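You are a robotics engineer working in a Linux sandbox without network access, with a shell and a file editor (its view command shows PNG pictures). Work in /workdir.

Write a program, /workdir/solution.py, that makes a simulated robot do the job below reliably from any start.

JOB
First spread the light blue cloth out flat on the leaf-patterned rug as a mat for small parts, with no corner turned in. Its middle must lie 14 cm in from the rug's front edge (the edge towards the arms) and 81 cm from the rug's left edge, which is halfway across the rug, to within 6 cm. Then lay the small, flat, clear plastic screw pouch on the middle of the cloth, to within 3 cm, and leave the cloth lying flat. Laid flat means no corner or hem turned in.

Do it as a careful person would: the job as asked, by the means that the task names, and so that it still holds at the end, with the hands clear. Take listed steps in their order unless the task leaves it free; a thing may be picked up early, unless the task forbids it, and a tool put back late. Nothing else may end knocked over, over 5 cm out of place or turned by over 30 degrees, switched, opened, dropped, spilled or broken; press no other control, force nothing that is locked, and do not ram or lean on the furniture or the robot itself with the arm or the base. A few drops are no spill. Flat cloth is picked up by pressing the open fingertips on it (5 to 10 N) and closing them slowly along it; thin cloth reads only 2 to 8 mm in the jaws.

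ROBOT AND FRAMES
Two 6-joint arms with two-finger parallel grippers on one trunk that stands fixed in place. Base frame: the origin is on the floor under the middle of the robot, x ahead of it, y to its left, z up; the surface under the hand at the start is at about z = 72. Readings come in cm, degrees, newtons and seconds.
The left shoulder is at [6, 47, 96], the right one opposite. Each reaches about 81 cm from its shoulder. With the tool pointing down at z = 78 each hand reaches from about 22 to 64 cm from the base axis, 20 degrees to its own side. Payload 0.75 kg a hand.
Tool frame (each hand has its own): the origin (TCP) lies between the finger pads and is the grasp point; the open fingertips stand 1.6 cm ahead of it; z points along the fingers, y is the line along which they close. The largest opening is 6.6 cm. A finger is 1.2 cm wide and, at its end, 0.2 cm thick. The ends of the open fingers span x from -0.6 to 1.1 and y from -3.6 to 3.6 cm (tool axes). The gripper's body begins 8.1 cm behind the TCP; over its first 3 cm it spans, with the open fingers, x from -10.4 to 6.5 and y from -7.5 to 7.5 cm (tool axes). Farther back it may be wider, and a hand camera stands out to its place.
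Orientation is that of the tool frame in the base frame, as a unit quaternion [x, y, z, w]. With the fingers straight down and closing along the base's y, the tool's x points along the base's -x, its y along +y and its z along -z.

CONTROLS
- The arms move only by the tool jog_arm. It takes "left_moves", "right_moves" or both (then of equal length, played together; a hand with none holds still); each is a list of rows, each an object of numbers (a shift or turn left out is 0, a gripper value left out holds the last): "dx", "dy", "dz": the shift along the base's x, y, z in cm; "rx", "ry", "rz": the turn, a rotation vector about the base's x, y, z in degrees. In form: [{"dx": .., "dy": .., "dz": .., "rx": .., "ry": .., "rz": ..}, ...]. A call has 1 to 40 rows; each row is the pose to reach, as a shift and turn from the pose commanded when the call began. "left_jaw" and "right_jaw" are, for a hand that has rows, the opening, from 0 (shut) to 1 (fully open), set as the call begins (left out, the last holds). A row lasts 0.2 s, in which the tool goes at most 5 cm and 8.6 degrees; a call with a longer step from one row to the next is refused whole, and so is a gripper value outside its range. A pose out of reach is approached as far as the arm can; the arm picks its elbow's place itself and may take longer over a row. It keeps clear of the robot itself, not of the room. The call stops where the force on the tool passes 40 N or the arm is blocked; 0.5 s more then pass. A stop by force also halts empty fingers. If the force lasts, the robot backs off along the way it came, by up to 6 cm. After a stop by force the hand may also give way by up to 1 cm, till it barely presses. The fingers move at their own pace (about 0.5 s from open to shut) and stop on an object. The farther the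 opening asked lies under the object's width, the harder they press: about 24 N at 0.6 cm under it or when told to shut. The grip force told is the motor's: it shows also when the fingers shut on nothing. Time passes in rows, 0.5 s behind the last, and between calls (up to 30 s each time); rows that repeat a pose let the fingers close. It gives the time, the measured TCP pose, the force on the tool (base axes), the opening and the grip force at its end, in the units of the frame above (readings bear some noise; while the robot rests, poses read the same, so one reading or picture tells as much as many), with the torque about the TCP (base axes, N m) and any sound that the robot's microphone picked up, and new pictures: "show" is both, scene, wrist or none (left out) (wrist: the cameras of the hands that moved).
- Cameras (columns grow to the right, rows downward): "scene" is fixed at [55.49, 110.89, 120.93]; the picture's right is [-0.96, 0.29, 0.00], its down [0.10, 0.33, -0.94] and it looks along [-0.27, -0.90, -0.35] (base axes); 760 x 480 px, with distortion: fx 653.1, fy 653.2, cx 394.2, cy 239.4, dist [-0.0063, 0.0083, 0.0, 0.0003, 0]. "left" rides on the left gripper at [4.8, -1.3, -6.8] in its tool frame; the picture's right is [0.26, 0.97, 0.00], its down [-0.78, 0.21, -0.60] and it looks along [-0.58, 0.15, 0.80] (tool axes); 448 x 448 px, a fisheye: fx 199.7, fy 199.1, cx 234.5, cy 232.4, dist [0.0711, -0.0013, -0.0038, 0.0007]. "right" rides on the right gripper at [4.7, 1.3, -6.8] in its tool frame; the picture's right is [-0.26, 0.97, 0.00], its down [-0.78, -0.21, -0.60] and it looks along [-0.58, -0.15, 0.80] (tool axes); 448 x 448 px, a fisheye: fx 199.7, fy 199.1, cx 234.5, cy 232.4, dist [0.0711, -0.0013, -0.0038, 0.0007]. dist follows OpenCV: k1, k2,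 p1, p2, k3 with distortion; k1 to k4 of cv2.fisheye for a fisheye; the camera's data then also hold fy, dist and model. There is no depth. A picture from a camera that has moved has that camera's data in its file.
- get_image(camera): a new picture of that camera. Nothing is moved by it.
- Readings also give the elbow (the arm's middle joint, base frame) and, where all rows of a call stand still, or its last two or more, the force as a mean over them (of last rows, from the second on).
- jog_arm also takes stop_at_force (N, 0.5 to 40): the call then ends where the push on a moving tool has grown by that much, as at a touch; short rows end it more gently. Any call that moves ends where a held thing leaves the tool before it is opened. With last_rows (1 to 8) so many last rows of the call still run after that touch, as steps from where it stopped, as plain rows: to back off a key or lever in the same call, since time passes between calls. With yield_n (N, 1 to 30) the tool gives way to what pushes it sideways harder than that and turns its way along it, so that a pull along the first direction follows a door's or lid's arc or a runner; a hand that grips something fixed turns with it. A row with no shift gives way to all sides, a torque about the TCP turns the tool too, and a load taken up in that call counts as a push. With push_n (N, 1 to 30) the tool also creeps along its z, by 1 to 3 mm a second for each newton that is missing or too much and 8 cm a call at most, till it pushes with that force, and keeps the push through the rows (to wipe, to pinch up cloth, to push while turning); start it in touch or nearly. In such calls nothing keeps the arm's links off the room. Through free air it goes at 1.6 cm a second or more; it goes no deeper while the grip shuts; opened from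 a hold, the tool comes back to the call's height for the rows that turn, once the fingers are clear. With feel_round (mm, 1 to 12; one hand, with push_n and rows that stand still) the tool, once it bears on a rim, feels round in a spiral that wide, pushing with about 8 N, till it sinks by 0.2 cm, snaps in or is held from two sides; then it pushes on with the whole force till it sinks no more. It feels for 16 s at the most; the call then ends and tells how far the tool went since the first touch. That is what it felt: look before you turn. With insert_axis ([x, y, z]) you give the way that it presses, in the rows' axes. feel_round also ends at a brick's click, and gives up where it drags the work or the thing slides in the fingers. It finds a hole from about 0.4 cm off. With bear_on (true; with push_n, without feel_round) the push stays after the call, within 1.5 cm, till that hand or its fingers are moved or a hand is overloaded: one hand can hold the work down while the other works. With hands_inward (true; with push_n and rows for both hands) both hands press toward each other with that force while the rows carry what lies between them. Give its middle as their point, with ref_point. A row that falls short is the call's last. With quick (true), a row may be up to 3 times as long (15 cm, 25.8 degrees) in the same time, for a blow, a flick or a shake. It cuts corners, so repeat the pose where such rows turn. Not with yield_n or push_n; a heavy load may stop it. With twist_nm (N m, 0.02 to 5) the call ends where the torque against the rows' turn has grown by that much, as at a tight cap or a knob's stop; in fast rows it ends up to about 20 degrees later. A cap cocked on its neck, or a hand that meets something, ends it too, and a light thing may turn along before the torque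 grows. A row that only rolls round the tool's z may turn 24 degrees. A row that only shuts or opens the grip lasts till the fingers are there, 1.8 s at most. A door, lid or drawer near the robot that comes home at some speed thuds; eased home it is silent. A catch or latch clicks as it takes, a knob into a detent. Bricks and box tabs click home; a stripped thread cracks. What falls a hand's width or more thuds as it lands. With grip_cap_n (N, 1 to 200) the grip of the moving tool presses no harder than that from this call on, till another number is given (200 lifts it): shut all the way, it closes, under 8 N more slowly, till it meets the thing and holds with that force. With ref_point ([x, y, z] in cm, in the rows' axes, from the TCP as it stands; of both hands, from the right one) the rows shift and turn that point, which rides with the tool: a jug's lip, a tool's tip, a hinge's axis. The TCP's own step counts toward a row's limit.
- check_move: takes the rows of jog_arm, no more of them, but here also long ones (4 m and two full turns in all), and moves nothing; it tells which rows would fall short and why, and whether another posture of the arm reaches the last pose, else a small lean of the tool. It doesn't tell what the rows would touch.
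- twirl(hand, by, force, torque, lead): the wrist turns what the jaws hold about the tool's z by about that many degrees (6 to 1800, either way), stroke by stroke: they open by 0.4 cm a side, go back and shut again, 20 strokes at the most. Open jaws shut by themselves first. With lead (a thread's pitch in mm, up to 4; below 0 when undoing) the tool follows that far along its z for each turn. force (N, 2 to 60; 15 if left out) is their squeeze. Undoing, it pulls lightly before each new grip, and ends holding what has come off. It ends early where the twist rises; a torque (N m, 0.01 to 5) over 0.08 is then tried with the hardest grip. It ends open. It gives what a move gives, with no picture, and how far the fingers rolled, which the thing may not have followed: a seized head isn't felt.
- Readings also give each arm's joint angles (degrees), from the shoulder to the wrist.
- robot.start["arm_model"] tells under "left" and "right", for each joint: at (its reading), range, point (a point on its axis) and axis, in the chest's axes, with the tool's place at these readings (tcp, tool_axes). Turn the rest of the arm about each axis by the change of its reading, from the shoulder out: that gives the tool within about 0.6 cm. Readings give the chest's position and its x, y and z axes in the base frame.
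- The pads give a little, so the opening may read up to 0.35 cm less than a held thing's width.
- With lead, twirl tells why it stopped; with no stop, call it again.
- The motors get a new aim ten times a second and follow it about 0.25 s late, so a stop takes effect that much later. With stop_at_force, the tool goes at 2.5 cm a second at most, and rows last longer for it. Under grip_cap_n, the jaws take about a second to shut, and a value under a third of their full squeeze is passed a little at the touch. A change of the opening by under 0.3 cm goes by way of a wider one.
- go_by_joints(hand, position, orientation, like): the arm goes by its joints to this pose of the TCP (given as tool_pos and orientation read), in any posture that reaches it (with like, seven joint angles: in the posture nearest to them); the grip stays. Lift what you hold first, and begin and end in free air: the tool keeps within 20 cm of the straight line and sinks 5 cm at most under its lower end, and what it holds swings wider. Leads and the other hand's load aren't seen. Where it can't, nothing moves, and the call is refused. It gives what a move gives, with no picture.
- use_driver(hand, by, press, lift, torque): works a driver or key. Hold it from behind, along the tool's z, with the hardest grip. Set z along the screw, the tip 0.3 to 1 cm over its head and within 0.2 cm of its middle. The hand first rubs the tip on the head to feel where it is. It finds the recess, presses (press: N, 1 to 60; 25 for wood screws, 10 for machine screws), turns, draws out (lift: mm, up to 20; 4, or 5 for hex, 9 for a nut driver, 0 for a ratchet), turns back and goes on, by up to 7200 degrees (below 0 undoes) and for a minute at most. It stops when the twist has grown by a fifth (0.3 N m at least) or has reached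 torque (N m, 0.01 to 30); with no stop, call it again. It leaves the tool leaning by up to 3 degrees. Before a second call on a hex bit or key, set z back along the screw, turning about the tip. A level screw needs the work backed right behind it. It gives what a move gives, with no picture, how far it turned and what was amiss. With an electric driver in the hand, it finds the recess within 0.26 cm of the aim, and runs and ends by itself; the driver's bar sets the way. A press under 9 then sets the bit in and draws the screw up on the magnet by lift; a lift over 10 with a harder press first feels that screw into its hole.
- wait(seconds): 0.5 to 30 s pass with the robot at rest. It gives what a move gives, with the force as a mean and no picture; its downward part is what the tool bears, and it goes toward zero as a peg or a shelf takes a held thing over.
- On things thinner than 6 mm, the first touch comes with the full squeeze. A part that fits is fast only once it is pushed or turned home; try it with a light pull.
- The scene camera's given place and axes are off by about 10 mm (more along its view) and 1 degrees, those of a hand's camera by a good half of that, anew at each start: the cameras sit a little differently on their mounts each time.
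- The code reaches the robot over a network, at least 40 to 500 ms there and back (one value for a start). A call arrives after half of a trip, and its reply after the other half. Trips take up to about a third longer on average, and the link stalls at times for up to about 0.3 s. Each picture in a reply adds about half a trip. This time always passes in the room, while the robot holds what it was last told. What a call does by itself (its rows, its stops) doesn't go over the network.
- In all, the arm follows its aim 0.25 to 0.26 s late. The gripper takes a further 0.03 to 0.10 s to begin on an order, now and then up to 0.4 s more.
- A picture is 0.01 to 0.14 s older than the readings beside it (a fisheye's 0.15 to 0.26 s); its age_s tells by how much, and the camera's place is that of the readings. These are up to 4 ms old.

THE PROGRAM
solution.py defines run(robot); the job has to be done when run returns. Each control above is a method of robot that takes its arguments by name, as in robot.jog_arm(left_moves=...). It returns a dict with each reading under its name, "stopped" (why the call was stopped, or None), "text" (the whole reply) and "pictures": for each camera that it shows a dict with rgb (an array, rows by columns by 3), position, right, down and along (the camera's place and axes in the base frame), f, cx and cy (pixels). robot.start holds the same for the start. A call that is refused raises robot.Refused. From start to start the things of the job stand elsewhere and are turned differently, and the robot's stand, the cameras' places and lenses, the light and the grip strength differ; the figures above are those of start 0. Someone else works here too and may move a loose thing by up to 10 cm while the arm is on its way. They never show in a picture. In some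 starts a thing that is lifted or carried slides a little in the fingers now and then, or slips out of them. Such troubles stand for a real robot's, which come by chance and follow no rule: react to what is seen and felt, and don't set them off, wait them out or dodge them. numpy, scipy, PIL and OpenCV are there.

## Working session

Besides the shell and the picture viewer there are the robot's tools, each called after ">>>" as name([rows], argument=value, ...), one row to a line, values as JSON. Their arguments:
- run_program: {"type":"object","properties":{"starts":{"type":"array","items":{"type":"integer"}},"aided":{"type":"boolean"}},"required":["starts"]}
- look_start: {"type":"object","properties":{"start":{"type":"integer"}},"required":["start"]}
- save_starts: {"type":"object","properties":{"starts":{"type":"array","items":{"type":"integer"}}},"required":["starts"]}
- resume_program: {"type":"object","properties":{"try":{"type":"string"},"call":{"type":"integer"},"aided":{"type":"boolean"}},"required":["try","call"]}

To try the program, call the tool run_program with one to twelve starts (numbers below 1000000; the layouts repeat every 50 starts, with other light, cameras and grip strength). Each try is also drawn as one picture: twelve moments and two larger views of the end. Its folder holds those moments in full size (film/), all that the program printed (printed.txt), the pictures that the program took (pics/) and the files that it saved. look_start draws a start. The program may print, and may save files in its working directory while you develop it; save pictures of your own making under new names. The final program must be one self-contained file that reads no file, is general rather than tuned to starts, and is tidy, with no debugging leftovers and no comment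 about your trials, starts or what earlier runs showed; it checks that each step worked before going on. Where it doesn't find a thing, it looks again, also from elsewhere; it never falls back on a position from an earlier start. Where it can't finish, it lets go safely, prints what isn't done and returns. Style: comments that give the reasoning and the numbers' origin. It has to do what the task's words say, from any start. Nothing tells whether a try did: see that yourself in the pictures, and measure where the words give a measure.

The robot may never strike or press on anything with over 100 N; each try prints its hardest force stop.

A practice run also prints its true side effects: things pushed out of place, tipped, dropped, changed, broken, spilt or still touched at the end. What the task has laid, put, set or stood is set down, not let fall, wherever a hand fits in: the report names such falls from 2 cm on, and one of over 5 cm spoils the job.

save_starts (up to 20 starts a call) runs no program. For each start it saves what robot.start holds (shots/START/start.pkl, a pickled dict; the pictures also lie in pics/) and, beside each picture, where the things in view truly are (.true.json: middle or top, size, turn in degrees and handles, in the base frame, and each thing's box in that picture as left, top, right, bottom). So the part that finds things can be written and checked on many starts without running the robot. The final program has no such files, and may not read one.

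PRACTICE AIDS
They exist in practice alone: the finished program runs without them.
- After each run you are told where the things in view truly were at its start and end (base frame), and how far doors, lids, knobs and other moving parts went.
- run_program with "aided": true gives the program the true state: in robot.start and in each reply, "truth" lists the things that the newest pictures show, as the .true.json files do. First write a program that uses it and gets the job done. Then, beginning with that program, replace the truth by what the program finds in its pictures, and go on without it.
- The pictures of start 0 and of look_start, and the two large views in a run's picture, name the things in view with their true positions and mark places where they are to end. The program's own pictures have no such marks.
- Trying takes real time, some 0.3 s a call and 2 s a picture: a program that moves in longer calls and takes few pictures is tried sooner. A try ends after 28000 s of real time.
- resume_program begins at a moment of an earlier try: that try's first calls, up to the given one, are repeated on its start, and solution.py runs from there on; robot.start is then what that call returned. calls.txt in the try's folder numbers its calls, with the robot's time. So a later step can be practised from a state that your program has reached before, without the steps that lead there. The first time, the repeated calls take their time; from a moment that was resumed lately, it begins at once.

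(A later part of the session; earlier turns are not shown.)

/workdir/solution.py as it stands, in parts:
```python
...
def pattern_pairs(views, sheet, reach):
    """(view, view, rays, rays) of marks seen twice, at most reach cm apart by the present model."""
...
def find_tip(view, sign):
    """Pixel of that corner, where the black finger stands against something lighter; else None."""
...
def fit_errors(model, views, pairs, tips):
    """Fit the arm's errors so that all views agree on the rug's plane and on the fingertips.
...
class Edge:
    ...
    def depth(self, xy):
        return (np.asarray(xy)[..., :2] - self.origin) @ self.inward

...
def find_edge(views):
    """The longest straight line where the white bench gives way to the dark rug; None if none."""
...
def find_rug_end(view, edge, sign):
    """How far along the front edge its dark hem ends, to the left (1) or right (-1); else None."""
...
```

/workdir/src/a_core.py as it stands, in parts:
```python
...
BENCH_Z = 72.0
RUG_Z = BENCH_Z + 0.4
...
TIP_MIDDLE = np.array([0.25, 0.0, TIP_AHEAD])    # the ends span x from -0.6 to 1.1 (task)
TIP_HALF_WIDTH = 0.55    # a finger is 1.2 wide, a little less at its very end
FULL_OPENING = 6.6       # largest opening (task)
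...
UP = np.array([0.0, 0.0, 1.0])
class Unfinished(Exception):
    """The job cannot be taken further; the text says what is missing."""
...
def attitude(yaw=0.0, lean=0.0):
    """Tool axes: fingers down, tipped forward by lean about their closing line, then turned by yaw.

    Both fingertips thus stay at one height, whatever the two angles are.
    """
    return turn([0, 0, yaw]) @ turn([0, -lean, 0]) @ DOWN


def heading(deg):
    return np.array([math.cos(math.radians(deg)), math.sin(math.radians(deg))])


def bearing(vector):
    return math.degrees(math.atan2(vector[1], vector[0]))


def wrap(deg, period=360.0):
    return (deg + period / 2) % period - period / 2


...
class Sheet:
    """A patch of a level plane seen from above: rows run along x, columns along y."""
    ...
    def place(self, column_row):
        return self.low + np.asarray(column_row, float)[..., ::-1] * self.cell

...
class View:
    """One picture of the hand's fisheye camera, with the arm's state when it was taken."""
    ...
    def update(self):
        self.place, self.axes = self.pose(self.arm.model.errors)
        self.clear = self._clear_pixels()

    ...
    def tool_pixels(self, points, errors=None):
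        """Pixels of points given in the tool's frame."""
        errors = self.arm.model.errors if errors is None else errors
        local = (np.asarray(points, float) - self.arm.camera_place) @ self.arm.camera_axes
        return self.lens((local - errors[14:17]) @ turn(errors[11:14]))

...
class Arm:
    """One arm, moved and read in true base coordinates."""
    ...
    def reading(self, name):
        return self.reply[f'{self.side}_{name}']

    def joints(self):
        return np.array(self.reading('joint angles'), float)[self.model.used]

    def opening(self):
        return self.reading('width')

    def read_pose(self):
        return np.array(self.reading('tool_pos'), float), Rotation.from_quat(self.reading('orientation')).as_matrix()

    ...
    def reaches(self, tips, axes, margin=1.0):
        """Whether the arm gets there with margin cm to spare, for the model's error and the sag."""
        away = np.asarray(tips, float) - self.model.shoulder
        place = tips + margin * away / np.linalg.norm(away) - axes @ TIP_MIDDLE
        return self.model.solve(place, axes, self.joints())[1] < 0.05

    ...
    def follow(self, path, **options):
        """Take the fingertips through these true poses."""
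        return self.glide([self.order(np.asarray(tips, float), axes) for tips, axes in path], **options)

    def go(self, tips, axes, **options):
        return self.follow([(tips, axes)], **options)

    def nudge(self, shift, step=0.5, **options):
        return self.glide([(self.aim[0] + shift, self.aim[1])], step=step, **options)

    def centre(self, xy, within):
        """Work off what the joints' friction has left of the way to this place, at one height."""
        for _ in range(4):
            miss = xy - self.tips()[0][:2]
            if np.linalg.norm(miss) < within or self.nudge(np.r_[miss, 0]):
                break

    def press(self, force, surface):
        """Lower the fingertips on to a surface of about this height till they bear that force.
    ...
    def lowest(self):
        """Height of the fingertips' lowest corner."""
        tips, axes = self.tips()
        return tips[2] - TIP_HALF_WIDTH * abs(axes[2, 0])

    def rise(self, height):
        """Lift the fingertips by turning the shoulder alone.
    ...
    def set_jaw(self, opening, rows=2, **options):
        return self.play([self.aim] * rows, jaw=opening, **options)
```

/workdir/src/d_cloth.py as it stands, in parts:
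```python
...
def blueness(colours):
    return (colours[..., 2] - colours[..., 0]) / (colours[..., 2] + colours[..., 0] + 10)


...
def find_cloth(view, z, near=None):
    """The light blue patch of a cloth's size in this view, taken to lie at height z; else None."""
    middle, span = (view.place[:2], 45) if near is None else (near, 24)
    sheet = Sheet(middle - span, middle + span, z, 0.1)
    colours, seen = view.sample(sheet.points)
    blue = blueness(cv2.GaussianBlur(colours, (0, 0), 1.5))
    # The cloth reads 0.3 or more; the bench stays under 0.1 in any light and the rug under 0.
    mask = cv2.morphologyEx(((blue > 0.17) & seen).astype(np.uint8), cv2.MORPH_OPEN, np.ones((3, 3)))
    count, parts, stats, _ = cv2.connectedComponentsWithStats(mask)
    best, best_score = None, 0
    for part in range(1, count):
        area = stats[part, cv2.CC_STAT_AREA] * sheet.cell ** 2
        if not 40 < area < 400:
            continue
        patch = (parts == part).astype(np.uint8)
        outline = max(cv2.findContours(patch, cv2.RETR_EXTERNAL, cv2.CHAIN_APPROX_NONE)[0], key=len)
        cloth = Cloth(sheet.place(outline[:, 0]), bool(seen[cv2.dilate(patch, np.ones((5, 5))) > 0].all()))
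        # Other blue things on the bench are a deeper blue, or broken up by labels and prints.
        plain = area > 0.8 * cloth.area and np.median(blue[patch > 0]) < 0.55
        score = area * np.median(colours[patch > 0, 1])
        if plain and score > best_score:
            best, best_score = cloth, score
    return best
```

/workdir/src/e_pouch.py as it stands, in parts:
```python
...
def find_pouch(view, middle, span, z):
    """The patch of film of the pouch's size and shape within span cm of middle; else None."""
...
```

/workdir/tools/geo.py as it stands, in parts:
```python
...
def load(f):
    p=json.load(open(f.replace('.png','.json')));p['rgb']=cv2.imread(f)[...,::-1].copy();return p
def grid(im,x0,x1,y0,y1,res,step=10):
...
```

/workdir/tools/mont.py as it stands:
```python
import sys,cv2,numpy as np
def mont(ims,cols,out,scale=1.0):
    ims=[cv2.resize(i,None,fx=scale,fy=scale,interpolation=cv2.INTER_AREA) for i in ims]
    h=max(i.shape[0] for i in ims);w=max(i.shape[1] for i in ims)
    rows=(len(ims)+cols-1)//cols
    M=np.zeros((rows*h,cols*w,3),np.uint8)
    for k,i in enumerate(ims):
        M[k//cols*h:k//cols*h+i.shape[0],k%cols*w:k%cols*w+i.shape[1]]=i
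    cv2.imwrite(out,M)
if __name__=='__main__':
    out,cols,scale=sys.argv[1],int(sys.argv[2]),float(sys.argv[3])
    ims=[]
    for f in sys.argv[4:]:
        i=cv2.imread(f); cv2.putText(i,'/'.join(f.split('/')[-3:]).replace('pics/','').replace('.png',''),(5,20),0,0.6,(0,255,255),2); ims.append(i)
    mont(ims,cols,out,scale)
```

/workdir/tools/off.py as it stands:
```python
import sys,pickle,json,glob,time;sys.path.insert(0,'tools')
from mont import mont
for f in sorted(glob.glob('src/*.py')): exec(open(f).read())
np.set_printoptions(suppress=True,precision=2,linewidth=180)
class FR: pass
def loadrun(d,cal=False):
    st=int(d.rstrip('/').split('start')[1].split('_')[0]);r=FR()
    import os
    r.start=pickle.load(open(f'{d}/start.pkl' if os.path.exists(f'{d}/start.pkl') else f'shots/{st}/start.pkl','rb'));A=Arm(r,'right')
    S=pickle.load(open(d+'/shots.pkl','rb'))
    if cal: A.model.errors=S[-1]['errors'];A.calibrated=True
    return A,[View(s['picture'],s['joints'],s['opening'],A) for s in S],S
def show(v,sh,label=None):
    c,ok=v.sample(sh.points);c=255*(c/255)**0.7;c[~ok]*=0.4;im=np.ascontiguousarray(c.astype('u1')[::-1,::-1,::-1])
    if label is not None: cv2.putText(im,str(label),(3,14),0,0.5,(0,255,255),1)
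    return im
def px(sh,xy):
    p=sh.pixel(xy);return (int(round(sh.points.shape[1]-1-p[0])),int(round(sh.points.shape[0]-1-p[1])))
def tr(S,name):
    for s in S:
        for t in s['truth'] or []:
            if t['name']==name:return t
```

```bash
cd /workdir && python3 - <<'E'
s=open('src/a_core.py').read()
s=s.replace("""    return np.array([math.cos(math.radians(deg)), math.sin(math.radians(deg))])""","""    return np.stack([np.cos(np.radians(deg)), np.sin(np.radians(deg))], -1)""")
open('src/a_core.py','w').write(s)
s=open('src/d_cloth.py').read()
s=s.replace('''        patch = (parts == part).astype(np.uint8)
        outline = max(cv2.findContours(patch, cv2.RETR_EXTERNAL, cv2.CHAIN_APPROX_NONE)[0], key=len)
''','''        patch = (parts == part).astype(np.uint8)
        sharp = (cv2.erode(patch, rim) | cv2.dilate(patch, rim) & past_half).astype(np.uint8)
        outline = max(cv2.findContours(sharp, cv2.RETR_EXTERNAL, cv2.CHAIN_APPROX_NONE)[0], key=len)
''')
s=s.replace('''    best, best_score = None, 0
''','''    # Blur widens that patch on a dark ground and narrows it on a light one: the true hem is where
    # the excess of blue has come half of its way.
    excess, rim = cv2.GaussianBlur(colours[..., 2] - colours[..., 0], (0, 0), 1), np.ones((7, 7))
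    past_half = 2 * excess > cv2.dilate(excess, rim, iterations=2) + cv2.erode(excess, rim, iterations=2)
    best, best_score = None, 0
''')
open('src/d_cloth.py','w').write(s)
E
cat > src/f_job.py <<'E'


# ---------------------------------------------------------------- planning a drag

INSET = 2.4              # from a corner to the pinch, along the diagonal
PINCH_GAP = 2.2          # leaves each fingertip well over 1 cm inside the hem there
RELEASE_GAP = 3.2
RELEASE_PRESS = 5
DRAG_LIFT = 4.0
TRAIL = 12.0             # a square dragged by a corner swings into line like a trailer this long


class Drag:
    """A way to pull the cloth: the places of the pinch, a cm apart, and the diagonal's bearings."""

    def __init__(self, corner, places, bearings, cost):
        self.corner, self.places, self.bearings, self.cost = corner, places, bearings, cost


def plan_drags(cloth, target, pouch, allowed):
    """For each corner the pull that best brings the cloth's middle to the target, best first.

    A pull more than 45 degrees off the diagonal would shove one hem along itself and crumple it,
    so each is made of two stretches that keep within 35 degrees.
    """
    skews = np.arange(-35, 36, 7)
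    first, second, change = (grid.ravel() for grid in np.meshgrid(skews, skews, np.arange(3, 28, 4)))
    half_side, drags = cloth.sides.max() / 2, []
    for corner in cloth.corners:
        lever = np.linalg.norm(corner - cloth.middle) - INSET
        bearings = [np.full(len(first), bearing(corner - cloth.middle))]
        places = [cloth.middle + lever * heading(bearings[0])]
        effort, squeeze, costs = 0, 0, []
        for done in range(55):
            skew = np.where(done < change, first, second)
            places.append(places[-1] + heading(bearings[-1] + skew))
            bearings.append(bearings[-1] + np.degrees(np.sin(np.radians(skew)) / TRAIL))
            middle = places[-1] - lever * heading(bearings[-1])
            effort = effort + 0.01 + 0.05 * (skew / 35) ** 2 + 10 * ~allowed(places[-1])
            if pouch is not None:
                beyond = [np.maximum(np.abs(((pouch.middle - middle) * heading(bearings[-1] + side)).sum(-1))
                                     - half_side, 0) for side in (-45, 45)]
                room = np.hypot(*beyond) - math.hypot(POUCH_LENGTH, POUCH_WIDTH) / 2
                squeeze = np.maximum(squeeze, 1.0 - room)
            costs.append(np.linalg.norm(middle - target, axis=1) + effort + 1.5 * squeeze)
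        steps, which = np.unravel_index(np.argmin(costs), np.shape(costs))
        drags.append(Drag(corner, np.array(places)[:steps + 2, which], np.array(bearings)[:steps + 2, which],
                          np.min(costs)))
    return sorted(drags, key=lambda drag: drag.cost)


# ---------------------------------------------------------------- the job

GOAL_INWARD, GOAL_FROM_END = 14.0, 81.0      # the cloth's middle on the rug (task)
HAND_FRONT = np.array([-10.5, 0.0, -8.1])    # the gripper's body at its farthest forward (task)
FREE_DEPTH = 22.0        # the mat's own depth into the rug: beyond it things may stand or overhang
MOST_LEAN = 38           # any more and the hand's camera meets the table


class Job:
    def __init__(self, robot):
        self.robot, self.arm = robot, Arm(robot, 'right')
        self.shoulder = self.arm.model.shoulder[:2]
        self.edge = self.goal = self.cloth = self.pouch = None

    # ------------------------------------------------------------ getting about

    def lean_for(self, xy, yaw, least=0):
        """The least lean with which the hand gets there and stays in free room; None if none."""
        tips = np.r_[xy, self.edge.height(xy) + 1]
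        for lean in np.linspace(least, MOST_LEAN, 9):
            axes = attitude(yaw, lean)
            front = self.edge.depth(tips + axes @ (HAND_FRONT - TIP_MIDDLE))
            if front < FREE_DEPTH and self.arm.reaches(tips, axes):
                return lean
        return None

    def view_from(self, xy, z, yaw=0, lean=0, **options):
        """A picture with the fingertips there, or as near to it as the arm's reach allows."""
        xy, axes = np.array(xy, float), attitude(yaw, lean)
        for _ in range(15):
            if self.arm.reaches(np.r_[xy, z], axes, margin=2):
                break
            xy -= 2 * heading(bearing(xy - self.shoulder))
        self.arm.go(np.r_[xy, z], axes, rest=2, **options)
        return self.arm.look()

    def back_off(self):
        """Off the table, then back and up, clear of whatever stands or overhangs ahead."""
        arm = self.arm
        if arm.lowest() < RUG_Z + 1.5:
            arm.rise(RUG_Z + 2 - arm.lowest())
        tips, axes = arm.tips()
        back = np.clip(self.edge.depth(tips) - 8, 0, 8)
        arm.go(np.r_[tips[:2] - back * self.edge.inward, max(tips[2], RUG_Z + 8)], axes, step=1.5, rest=0)

    # ------------------------------------------------------------ survey

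    def park_other_arm(self):
        other = Arm(self.robot, 'left')
        other.go(other.model.shoulder + [26, -7, 9], attitude())

    def survey(self):
        """Find the rug, learn the arm's errors from its pattern, and work out the cloth's place."""
        arm, side = self.arm, self.shoulder[1]
        views = []
        for ahead, left in ((39, 15), (32, 0), (46, 0)):
            views.append(self.view_from(self.shoulder + [ahead, left], BENCH_Z + 29, jaw=FULL_OPENING))
            self.edge = find_edge(views)
            if self.edge is not None:
                break
        else:
            raise Unfinished('the rug was not found')
        front = self.edge.place(side, 0)[0]
        for x, y, z, yaw, lean in ((-8, 30, 28, 80, 0), (-4, 32, 12, 0, 15), (8, 12, 9, 0, 32), (-2, 7, 12, -60, 0),
                                   (-6, -25, 26, -80, 0), (-6, -13, 14, 45, 0), (-14, -5, 22, 0, 0), (-12, 10, 7, 0, 0)):
            views.append(self.view_from((front + x, side + y), BENCH_Z + z, yaw, lean))
        tips = [(views[-1], sign, find_tip(views[-1], sign)) for sign in (-1, 1)]
        tips = [tip for tip in tips if tip[2] is not None]
        sheet = Sheet((front + 4, side - 23), (front + 28, side + 57), RUG_Z, 0.15)
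        for reach in (10, 1.5):
            pairs = pattern_pairs(views, sheet, reach)
            if len(pairs) < 3:
                raise Unfinished("the rug's pattern could not be matched")
            miss = fit_errors(arm.model, views, pairs, tips)
            arm.calibrated = True
        note('cal', len(tips), len(pairs), miss, arm.model.errors)
        for view in views:
            view.update()
        self.edge = find_edge(views)
        ends = [self.rug_end(views, sign) for sign in (1, -1)]
        note('ends', ends)
        middles = [end - sign * GOAL_FROM_END for end, sign in zip(ends, (1, -1)) if end is not None]
        if not middles:
            raise Unfinished("the rug's side edges were not found")
        along = np.mean(middles) if np.ptp(middles) < 5 else middles[0]
        self.goal = self.edge.place(along, GOAL_INWARD)
        note('goal', self.goal)
        for view in reversed(views):
            self.pouch = self.pouch or find_pouch(view, view.place[:2], 35, BENCH_Z)
            cloth = find_cloth(view, BENCH_Z + 0.2)
            if self.cloth is None or cloth is not None and cloth.whole and not self.cloth.whole:
                self.cloth = cloth

    def rug_end(self, views, sign):
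        """Where the rug ends to the left (1) or right (-1), from these views or from new ones."""
        for view in sorted(views, key=lambda view: -sign * view.place[1] - view.place[2])[:2]:
            end = find_rug_end(view, self.edge, sign)
            if end is not None:
                return end
        for yaw in (85, 60):
            xy = self.edge.place(self.shoulder[1] + 30 * sign, -10)
            end = find_rug_end(self.view_from(xy, BENCH_Z + 26, sign * yaw, 28), self.edge, sign)
            if end is not None:
                return end
        return None

    # ------------------------------------------------------------ the cloth

    def see_cloth(self, guess):
        """The whole cloth, seen from above; it is looked for round the guess, then farther off."""
        for shift in ((0, 0), (0, 0), (-3, 0), (0, 14), (0, -14), (-16, 10), (-16, -14)):
            xy = guess + shift
            # The camera looks past the fingers from behind, so they have to be beyond the cloth's
            # middle, or lean forward where the hand may not go that far.
            over = np.clip(self.edge.depth(xy) + 5 - 9, 0, None)
            view = self.view_from(xy + (5 - over) * self.edge.inward, RUG_Z + 16, 0, min(2.5 * over, 24),
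                                  jaw=FULL_OPENING)
            cloth = find_cloth(view, self.edge.height(xy) + 0.2)
            if cloth is not None:
                if cloth.whole:
                    self.cloth = cloth
                    rep(cloth)
                    return cloth
                guess = cloth.middle
        raise Unfinished('the cloth was not found')

    def hand_yaws(self, drag):
        """The hand's yaw along a drag: the fingers close across the diagonal, facing away from us."""
        outward = bearing(drag.places[-1] - self.shoulder)
        off = wrap(drag.bearings.mean() - outward, 180)
        return drag.bearings - drag.bearings.mean() + outward + off - np.clip(off, -10, 10)

    def choose_drag(self, cloth, target):
        def allowed(xy):
            return (self.edge.depth(xy) < FREE_DEPTH - 3) & (np.linalg.norm(xy - self.shoulder, axis=-1) > 22)
        for drag in plan_drags(cloth, target, self.pouch, allowed):
            yaws = self.hand_yaws(drag)
            lean = self.lean_for(drag.places[0], yaws[0])
            if lean is not None:
                lean = self.lean_for(drag.places[-1], yaws[-1], lean)
            note('drag', drag.corner, drag.cost, len(drag.places), drag.places[-1], drag.bearings[[0, -1]], yaws[[0, -1]], lean)
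            if lean is not None:
                return drag, yaws, lean
        raise Unfinished("none of the cloth's corners is within reach")

    def pinch(self, drag, axes):
        """Pinch up the drag's corner. Returns False, with nothing touched, if it has moved."""
        arm, xy, outward = self.arm, drag.places[0], heading(drag.bearings[0])
        surface = self.edge.height(xy) + 0.2
        arm.follow([(np.r_[xy, surface + 8], axes), (np.r_[xy, surface + 3.5], axes)], step=2, rest=2, jaw=PINCH_GAP)
        close = find_cloth(arm.look(), surface, near=xy)
        if close is None:
            return False
        near = close.outline[np.linalg.norm(close.outline - drag.corner, axis=1) < 4]
        if not len(near):
            return False
        shift = near[np.argmax(near @ outward)] - drag.corner
        note('corner shift', shift)
        if np.linalg.norm(shift) > 1.2:
            return False
        arm.centre(xy + shift, 0.25)
        arm.nudge((surface + 0.7 - arm.lowest()) * UP)
        if not arm.press(5, surface):
            raise Unfinished('the fingertips did not meet the table')
        for part in (0.6, 0.3, 0, 0):
            arm.set_jaw(part * PINCH_GAP)
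        return True

    def holds_cloth(self):
        """Whether there is blue right at the fingertips, in the hand's picture."""
        view = self.arm.look()
        spots = view.tool_pixels([TIP_MIDDLE + [x, y, 0.3] for x in (1.0, 1.4) for y in (-0.4, 0, 0.4)])
        blue = blueness(view.rgb[tuple(spots.round().astype(int).T[::-1])].astype(float))
        note('holds', blue)
        return np.mean(blue > 0.17) > 0.6

    def drag_cloth(self, cloth, target):
        arm = self.arm
        drag, yaws, lean = self.choose_drag(cloth, target)
        if not self.pinch(drag, attitude(yaws[0], lean)):
            self.back_off()
            return cloth.middle
        last = len(drag.places) - 1
        low = RUG_Z + 0.2 + TIP_HALF_WIDTH * math.sin(math.radians(lean))
        path = [(np.r_[xy, low + min(DRAG_LIFT, 1.2 + 0.8 * k, 0.9 + 0.4 * (last - k))], attitude(yaw, lean))
                for k, (xy, yaw) in enumerate(zip(drag.places, yaws))]
        arm.rise(0.8)
        marks = sorted({min(6, last), (last + 6) // 2 if last > 16 else last, last})
        for begin, end in zip([0] + marks, marks):
            stopped = arm.follow(path[end:begin:-2][::-1], step=0.8)
            if not self.holds_cloth() or stopped:
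                note('lost the cloth', stopped)
                break
        else:
            arm.press(RELEASE_PRESS, self.edge.height(drag.places[-1]) + 0.2)
        for part in (0.4, 0.7, 1):
            arm.set_jaw(part * RELEASE_GAP)
        arm.look()
        tips = arm.tips()[0][:2]
        self.back_off()
        return tips - np.linalg.norm(drag.places[0] - cloth.middle) * heading(drag.bearings[end])

    def spread_cloth(self):
        target = self.goal - 1.5 * self.edge.inward
        guess = self.goal if self.cloth is None else self.cloth.middle
        for _ in range(5):
            cloth = self.see_cloth(guess)
            if np.linalg.norm(cloth.middle - self.goal) < 4:
                return
            guess = self.drag_cloth(cloth, target)
        raise Unfinished('the cloth does not lie flat in its place')

    # ------------------------------------------------------------ the pouch

    def surface(self, xy):
        on_cloth = cv2.pointPolygonTest(self.cloth.outline, tuple(map(float, xy)), False) > 0
        return self.edge.height(xy) + 0.2 * on_cloth

    def see_pouch(self, guess):
        places = [] if guess is None else [(guess, 14)]
        places += [(self.edge.place(self.shoulder[1] + left, inward), 24) for left, inward in
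                   ((0, -16), (-18, -16), (18, -16), (10, 0), (-10, 0))]
        for xy, height in places:
            over = np.clip(self.edge.depth(xy) + 3 - 9, 0, None)
            view = self.view_from(xy + (3 - over) * self.edge.inward, RUG_Z + height, 0, min(2.5 * over, 24),
                                  jaw=FULL_OPENING)
            pouch = find_pouch(view, xy, 30, self.surface(xy))
            if pouch is not None:
                note('pouch', vars(pouch))
                return pouch
        raise Unfinished('the pouch was not found')

    def grasp_pouch(self, pouch, lean_wanted):
        """Take the pouch across its width. Returns the hand's lean, or None if nothing is held."""
        arm = self.arm
        outward = bearing(pouch.middle - self.shoulder)
        yaw, surface = outward + wrap(pouch.yaw - outward, 180), self.surface(pouch.middle)
        lean = self.lean_for(pouch.middle, yaw)
        if lean is None:
            raise Unfinished('the pouch is out of reach')
        if lean < lean_wanted and arm.reaches(np.r_[pouch.middle, surface], attitude(yaw, lean_wanted), -3):
            lean = lean_wanted
        axes = attitude(yaw, lean)
        arm.follow([(np.r_[pouch.middle, surface + 9], axes), (np.r_[pouch.middle, surface + 4], axes)], step=2, rest=2)
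        close = find_pouch(arm.look(), pouch.middle, 10, surface)
        note('close', close and vars(close))
        if close is None or np.linalg.norm(close.middle - pouch.middle) > 1.5 or abs(wrap(close.yaw - pouch.yaw, 180)) > 8:
            return None
        arm.nudge((surface + 2.2 - arm.lowest()) * UP)
        arm.centre(close.middle, 0.2)
        arm.nudge((surface + 0.8 - arm.lowest()) * UP)
        arm.press(3, surface)
        arm.set_jaw(POUCH_WIDTH + 0.6)
        arm.set_jaw(0, rows=6, grip_cap_n=12)
        arm.look()
        arm.rise(0.8)
        if not self.holds_pouch():
            arm.set_jaw(FULL_OPENING)
            return None
        return lean

    def holds_pouch(self):
        return POUCH_WIDTH - 1.5 < self.arm.opening() < POUCH_LENGTH + 0.3

    def carry_pouch(self, xy, yaw, lean, lean_held):
        arm = self.arm
        tips, axes = arm.tips()
        yaw_held = bearing(axes[:2, 1]) - 90
        yaw_held = yaw + wrap(yaw_held - yaw)
        count = max(2, math.ceil(np.linalg.norm(xy - tips[:2]) / 9))
        for part in np.arange(1, count + 1) / count:
            soon = min(1, 1.5 * part)
            axes = attitude(yaw_held + soon * (yaw - yaw_held), lean_held + soon * (lean - lean_held))
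            tilt = POUCH_LENGTH / 2 * math.sin(math.radians(abs(lean - lean_held) * soon))
            stopped = arm.go(np.r_[tips[:2] + part * (xy - tips[:2]), RUG_Z + 2.0 + tilt], axes, step=1.2)
            arm.look()
            if stopped or not self.holds_pouch():
                return False
        arm.centre(xy, 0.5)
        arm.press(3, self.surface(xy))
        return True

    def lay_pouch(self):
        arm, guess = self.arm, self.pouch and self.pouch.middle
        for _ in range(6):
            pouch = self.see_pouch(guess)
            if np.linalg.norm(pouch.middle - self.cloth.middle) < 2:
                return
            guess, target = pouch.middle, self.cloth.middle
            yaw = bearing(target - self.shoulder)
            lean = self.lean_for(target, yaw)
            held = self.grasp_pouch(pouch, lean)
            if held is not None:
                self.carry_pouch(target, yaw, lean, held)
                guess = arm.tips()[0][:2]
                arm.set_jaw(min(arm.opening() + 0.6, FULL_OPENING))
                arm.set_jaw(min(arm.opening() + 0.6, FULL_OPENING))
                arm.look()
            self.back_off()
        raise Unfinished('the pouch does not lie on the middle of the cloth')


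def run(robot):
    job = Job(robot)
    try:
        job.park_other_arm()
        job.survey()
        job.spread_cloth()
        job.lay_pouch()
        job.see_cloth(job.cloth.middle)
    except Unfinished as why:
        print('Not done:', why)
E
cat > exp/dbg.py <<'E'

# ---- development only
import pickle, traceback
LOG = open('log.txt', 'w', buffering=1); SHOTS = []
np.set_printoptions(suppress=True, precision=2, linewidth=200, legacy='1.25')
def note(*a): print(*a, file=LOG)
def dump(): pickle.dump(SHOTS, open('shots.pkl', 'wb'))
def rep(c): note('SEEN', c.whole, c.middle, round(c.area, 1), c.sides)
_look, _play = Arm.look, Arm.play
TRUTH = {}
def look(self):
    r = self.robot.get_image(camera=self.side); p = r['pictures'][self.side]
    SHOTS.append(dict(picture=p, joints=self.joints(), opening=self.opening(), errors=self.model.errors.copy(), calibrated=self.calibrated, truth=r.get('truth'), side=self.side))
    out = f'    shot {len(SHOTS) - 1}'
    for t in r.get('truth') or []:
        TRUTH[t['name']] = t
        if t['name'] == 'microfibre cloth':
            c = np.array(t['corners']); out += f" TRUE cloth {t['centre']} top {t['top_z']} sides {np.linalg.norm(c - np.roll(c, 1, 0), axis=1).round(1)} z {c[:, 2]}"
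        if t['name'] == 'screw bag': out += f" TRUE bag {t['centre']} yaw {t['yaw']} tilt {t['tilt']}"
    note(out)
    return View(p, self.joints(), self.opening(), self)
def play(self, poses, **o):
    t = {k: round(float(v), 1) for k, v in o.items()}; r = _play(self, poses, **o); p, a = self.tips(); rp, ra = self.read_pose()
    note(f"    t={self.reply['time']:.0f} n={len(poses)} tips={p} low={self.lowest():.2f} lean={np.degrees(np.arccos(-a[2,2])):.0f} roll={np.degrees(np.arcsin(a[2,1])):.1f} yaw={bearing(a[:2,1])-90:.0f} lag={rp-self.aim[0]} F={np.array(self.reading('ft_force'))} w={self.opening()} {t or ''} {r or ''}")
    extra = [l for l in self.reply['text'].split('\n') if not l.startswith(('left_', 'right_', 'time', 'chest', 'right joints', 'left joints', 'stop', 'pictures'))]
    if extra: note('    TEXT', extra)
    return r
Arm.look, Arm.play = look, play
def variant(robot, table):
    for st, v in table.items():
        d = pickle.load(open(f'/workdir/shots/{st}/start.pkl', 'rb'))
        if d['right_tool_pos'] == list(robot.start['right_tool_pos']): note('VARIANT', v); globals().update(v); return v
_run = run
VARIANTS = {}
def run(robot):
    pickle.dump(robot.start, open('start.pkl', 'wb'))
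    variant(robot, VARIANTS)
    try: _run(robot)
    except Exception:
        note(traceback.format_exc()); print('CRASH', traceback.format_exc()[-300:])
    finally: dump()
E
cat src/*.py exp/dbg.py > solution.py; python3 -c "
import ast;ast.parse(open('solution.py').read())"; python3 -c "import numpy;print(numpy.__version__)"
cat > tools/t15.py <<'E'
exec(open('tools/off.py').read())
A,V,S=loadrun('runs/009_start33',True)
for k in (8,9,10,-1):
    c=find_cloth(V[k],72.2 if k>0 else 72.6);print(c.whole,c.area,c.sides)
c=find_cloth(V[10],72.2);e=find_edge(V[:9]);goal=np.array([63.45,-32.69])-[1.5,0]
for p in (None,[49.1,-40.8],[45.4,-38.9],[41.9,-38.9],[51.1,-43.5],[43.3,-44]):
    P=None
    if p: P=FR();P.middle=np.array(p)-[42.2,-23.2]+c.middle
    t=time.time();D=plan_drags(c,goal,P,lambda xy:e.depth(xy)<19)
    for d in D[:2]: print(p,d.corner,round(d.cost,1),len(d.places),d.places[-1],d.bearings[::4].round(),d.places[-1]-7.9*heading(d.bearings[-1])-goal,round(time.time()-t,2))
E
python3 tools/t15.py
```

```text
2.3.5
False 192.96000865936003 [14.36 14.3  14.4  11.46]
False 194.1649924850517 [14.36 14.3  13.9  11.83]
True 218.41001199722268 [14.37 14.41 14.26 14.5 ]
True 223.9350037002805 [14.26 14.66 14.43 14.78]
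None [ 44.2  -27.99] 1.0 29 [ 68.65 -35.28] [-39. -34. -30. -25. -21. -18. -20. -22.] [-0.6   0.42] 0.09
None [ 42.4  -13.69] 8.8 37 [ 68.38 -31.53] [ 53.  42.  31.  20.   9.  -2. -13. -24. -35. -46.] [0.92 6.82] 0.09
[49.1, -40.8] [ 44.2  -27.99] 1.7 33 [ 67.48 -38.34] [-39. -30. -21. -12.  -8. -17. -26. -35. -44.] [-0.19 -0.2 ] 0.16
[49.1, -40.8] [ 42.4  -13.69] 8.8 37 [ 68.38 -31.53] [ 53.  42.  31.  20.   9.  -2. -13. -24. -35. -46.] [0.92 6.82] 0.17
[45.4, -38.9] [ 44.2  -27.99] 3.4 36 [ 66.41 -39.16] [-39. -28. -17.  -6.  -1. -12. -23. -34. -45.] [-0.31 -0.18] 0.16
[45.4, -38.9] [ 42.4  -13.69] 8.8 37 [ 68.38 -31.53] [ 53.  42.  31.  20.   9.  -2. -13. -24. -35. -46.] [0.92 6.82] 0.16
[41.9, -38.9] [ 44.2  -27.99] 1.5 29 [ 68.56 -35.35] [-39. -30. -23. -23. -23. -23. -23. -23.] [-0.64  0.48] 0.17
[41.9, -38.9] [ 42.4  -13.69] 8.8 37 [ 68.38 -31.53] [ 53.  42.  31.  20.   9.  -2. -13. -24. -35. -46.] [0.92 6.82] 0.17
[51.1, -43.5] [ 44.2  -27.99] 1.1 29 [ 68.56 -35.35] [-39. -30. -23. -23. -23. -23. -23. -23.] [-0.64  0.48] 0.17
[51.1, -43.5] [ 42.4  -13.69] 8.8 37 [ 68.38 -31.53] [ 53.  42.  31.  20.   9.  -2. -13. -24. -35. -46.] [0.92 6.82] 0.17
[43.3, -44] [ 44.2  -27.99] 1.0 29 [ 68.65 -35.28] [-39. -34. -30. -25. -21. -18. -20. -22.] [-0.6   0.42] 0.16
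[43.3, -44] [ 42.4  -13.69] 8.8 37 [ 68.38 -31.53] [ 53.  42.  31.  20.   9.  -2. -13. -24. -35. -46.] [0.92 6.82] 0.16
```

```bash
cd /workdir && cat > exp/v.py <<'E'
VARIANTS = {13: {}, 24: dict(RELEASE_GAP=3.6), 12: dict(PINCH_GAP=1.6, RELEASE_GAP=2.8), 5: dict(INSET=2.0, PINCH_GAP=1.8, RELEASE_GAP=3.0)}
E
cat src/*.py exp/dbg.py exp/v.py > solution.py
```

```text
(no output)
```

>>> run_program(starts=[13,24,12,5], aided=true)

```text
start 13: the program ran to its end; ended at 330 s after 182 calls; force stops 0; side effects: none; picture: runs/010_start13/film.png
truly, at the start (base frame, cm): microfibre cloth middle [42.2, -18.2, 72.1]; rug front top [66.0, -17.0, 72.4], turned -90.0 degrees; screw bag middle [51.0, -58.4, 72.2], turned -171.0 degrees; alcohol pad middle [44.0, 40.0, 73.4], turned -90.0 degrees; blue brush middle [32.0, 41.3, 72.3], turned -82.0 degrees; plastic spudger middle [36.0, 41.0, 72.2], turned -94.0 degrees
truly, at the end (base frame, cm): microfibre cloth middle [67.5, -43.6, 72.5]; rug front top [66.0, -17.0, 72.4], turned -90.0 degrees; screw bag middle [51.0, -58.5, 72.2], turned -172.0 degrees; computer mouse middle [70.4, -60.9, 74.1], turned -94.0 degrees; memory module middle [89.4, -33.6, 91.6], turned -88.0 degrees; laptop lid middle [89.3, -26.4, 89.9], turned to -0.0 degrees (shut 0.0, open 130.0); dust brush middle [93.1, -40.6, 92.3], turned 100.0 degrees; laptop middle [89.7, -26.4, 91.3], turned -88.0 degrees; fan rotor middle [95.9, -28.3, 91.6], turned to -0.0 degrees (shut 0.0, open 360.0); blue brush middle [32.0, 41.3, 72.3], turned -82.0 degrees; plastic spudger middle [36.0, 41.0, 72.2], turned -94.0 degrees; cooling fan middle [96.4, -28.2, 91.6], turned -88.0 degrees; alcohol pad middle [44.0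, 40.0, 73.4], turned -90.0 degrees; cross bit middle [97.9, -28.9, 92.7], turned 58.0 degrees; precision screwdriver middle [98.3, -21.8, 92.7], turned 56.0 degrees; fan carton middle [104.0, -25.7, 81.0], turned -87.0 degrees
truly, parts that move: laptop lid turns from 0 (shut) to 130 (open) degrees: -0 at the start, -0 to -0 on the way, -0 at the end; near controller right stick turns from -22 (shut) to 22 (open) degrees: -0 at the start, -0 to -0 on the way, -0 at the end; near controller left stick turns from -22 (shut) to 22 (open) degrees: -0 at the start, -0 to -0 on the way, -0 at the end; fan rotor turns from 0 (shut) to 360 (open) degrees: -0 at the start, -0 to -0 on the way, -0 at the end
Not done: the cloth does not lie flat in its place

start 24: the program ran to its end; ended at 155 s after 108 calls; force stops 1, the hardest at 51 N; side effects: none; picture: runs/010_start24/film.png
truly, at the start (base frame, cm): microfibre cloth middle [32.2, -28.2, 72.1]; rug front top [56.0, -27.0, 72.4], turned -90.0 degrees; screw bag middle [26.6, -50.7, 72.2], turned -86.0 degrees; alcohol pad middle [34.0, 30.0, 73.4], turned -90.0 degrees; blue brush middle [22.0, 31.3, 72.3], turned -82.0 degrees; plastic spudger middle [26.0, 31.0, 72.2], turned -94.0 degrees; dropper cap middle [64.3, 8.8, 78.9], turned 0.0 degrees; oil bottle middle [64.3, 8.8, 75.5], turned 0.0 degrees
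truly, at the end (base frame, cm): microfibre cloth middle [57.2, -40.4, 72.5]; rug front top [56.0, -27.0, 72.4], turned -90.0 degrees; screw bag middle [57.0, -40.2, 72.8], turned 9.0 degrees; computer mouse middle [60.4, -70.9, 74.1], turned -94.0 degrees; memory module middle [79.4, -43.5, 91.6], turned -88.0 degrees; dust brush middle [83.1, -50.5, 92.3], turned 100.0 degrees; alcohol pad middle [34.0, 30.0, 73.4], turned -90.0 degrees; plastic spudger middle [26.0, 31.0, 72.2], turned -94.0 degrees; laptop lid middle [79.3, -36.3, 89.9], turned to -0.0 degrees (shut 0.0, open 130.0); blue brush middle [22.0, 31.3, 72.3], turned -82.0 degrees; laptop middle [79.7, -36.3, 91.3], turned -88.0 degrees; star pillow middle [51.3, 54.5, 75.5]; cooling fan middle [86.4, -38.2, 91.6], turned -88.0 degrees
truly, parts that move: laptop lid turns from 0 (shut) to 130 (open) degrees: -0 at the start, -0 to -0 on the way, -0 at the end; fan rotor turns from 0 (shut) to 360 (open) degrees: -0 at the start, -0 to -0 on the way, -0 at the end; near controller right stick turns from -22 (shut) to 22 (open) degrees: -0 at the start, -0 to -0 on the way, -0 at the end; near controller left stick turns from -22 (shut) to 22 (open) degrees: -0 at the start, -0 to -0 on the way, -0 at the end
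Not done: the pouch was not found

start 12: the program ran to its end; ended at 165 s after 98 calls; force stops 0; side effects: none; picture: runs/010_start12/film.png
truly, at the start (base frame, cm): microfibre cloth middle [37.1, -28.2, 72.1]; rug front top [61.0, -27.0, 72.4], turned -90.0 degrees; screw bag middle [40.3, -43.9, 72.2], turned 47.0 degrees; blue brush middle [27.0, 31.3, 72.3], turned -82.0 degrees; alcohol pad middle [39.0, 30.0, 73.4], turned -90.0 degrees; plastic spudger middle [31.0, 31.0, 72.2], turned -94.0 degrees; dropper cap middle [69.3, 8.8, 78.9], turned 0.0 degrees
truly, at the end (base frame, cm): microfibre cloth middle [62.7, -39.2, 72.6]; rug front top [61.0, -27.0, 72.4], turned -90.0 degrees; screw bag middle [62.0, -39.3, 72.8], turned 10.0 degrees; laptop lid middle [84.3, -36.4, 89.9], turned to -0.0 degrees (shut 0.0, open 130.0); memory module middle [84.4, -43.6, 91.6], turned -88.0 degrees; laptop middle [84.7, -36.4, 91.3], turned -88.0 degrees; dust brush middle [88.1, -50.6, 92.3], turned 100.0 degrees; fan rotor middle [90.9, -38.3, 91.6], turned to -0.0 degrees (shut 0.0, open 360.0); cooling fan middle [91.4, -38.2, 91.6], turned -88.0 degrees; computer mouse middle [65.4, -70.9, 74.1], turned -94.0 degrees; alcohol pad middle [39.0, 30.0, 73.4], turned -90.0 degrees; plastic spudger middle [31.0, 31.0, 72.2], turned -94.0 degrees; blue brush middle [27.0, 31.3, 72.3], turned -82.0 degrees; precision screwdriver middle [93.3, -31.8, 92.7], turned 56.0 degrees; near controller right stick middle [85.8, -12.0, 76.7], turned to -0.0 degrees (shut -22.0, open 22.0); fan carton middle [99.0, -35.7, 81.0], turned -87.0 degrees
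truly, parts that move: laptop lid turns from 0 (shut) to 130 (open) degrees: -0 at the start, -0 to -0 on the way, -0 at the end; near controller right stick turns from -22 (shut) to 22 (open) degrees: -0 at the start, -0 to -0 on the way, -0 at the end; near controller left stick turns from -22 (shut) to 22 (open) degrees: -0 at the start, -0 to -0 on the way, -0 at the end; fan rotor turns from 0 (shut) to 360 (open) degrees: -0 at the start, -0 to -0 on the way, -0 at the end

start 5: the program ran to its end; ended at 188 s after 136 calls; force stops 1, the hardest at 40 N; side effects: none; picture: runs/010_start5/film.png
truly, at the start (base frame, cm): microfibre cloth middle [37.1, -28.2, 72.1]; rug front top [61.0, -27.0, 72.4], turned -90.0 degrees; screw bag middle [25.8, -51.2, 72.2], turned 104.0 degrees; blue brush middle [27.0, 31.3, 72.3], turned -82.0 degrees; alcohol pad middle [39.0, 30.0, 73.4], turned -90.0 degrees; plastic spudger middle [31.0, 31.0, 72.2], turned -94.0 degrees; dropper cap middle [69.3, 8.8, 78.9], turned 0.0 degrees
truly, at the end (base frame, cm): microfibre cloth middle [62.1, -40.8, 72.5]; rug front top [61.0, -27.0, 72.4], turned -90.0 degrees; screw bag middle [61.3, -40.4, 72.8], turned -166.0 degrees; memory module middle [84.4, -43.6, 91.6], turned -88.0 degrees; laptop lid middle [84.3, -36.4, 89.9], turned to -0.0 degrees (shut 0.0, open 130.0); laptop middle [84.7, -36.4, 91.3], turned -88.0 degrees; board power button middle [85.2, -49.3, 91.6], slid to -0.0 (shut 0.0, open 0.1); right fan screw middle [88.5, -41.3, 91.8], turned to -0.0 degrees (shut 0.0, open 1800.0); dust brush middle [88.1, -50.6, 92.3], turned 100.0 degrees; fan rotor middle [90.9, -38.3, 91.6], turned to -0.0 degrees (shut 0.0,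 open 360.0); cooling fan middle [91.4, -38.2, 91.6], turned -88.0 degrees; computer mouse middle [65.4, -70.9, 74.1], turned -94.0 degrees; cross bit middle [92.9, -38.9, 92.7], turned 58.0 degrees; alcohol pad middle [39.0, 30.0, 73.4], turned -90.0 degrees; plastic spudger middle [31.0, 31.0, 72.2], turned -94.0 degrees; blue brush middle [27.0, 31.3, 72.3], turned -82.0 degrees
truly, parts that move: laptop lid turns from 0 (shut) to 130 (open) degrees: -0 at the start, -0 to -0 on the way, -0 at the end; near controller right stick turns from -22 (shut) to 22 (open) degrees: -0 at the start, -0 to -0 on the way, -0 at the end; near controller left stick turns from -22 (shut) to 22 (open) degrees: -0 at the start, -0 to -0 on the way, -0 at the end; board power button slides from 0 (shut) to 1 (open) mm: -0 at the start, -0 to -0 on the way, -0 at the end; right fan screw turns from 0 (shut) to 1800 (open) degrees: -0 at the start, -0 to -0 on the way, -0 at the end; fan rotor turns from 0 (shut) to 360 (open) degrees: -0 at the start, -0 to -0 on the way, -0 at the end
```

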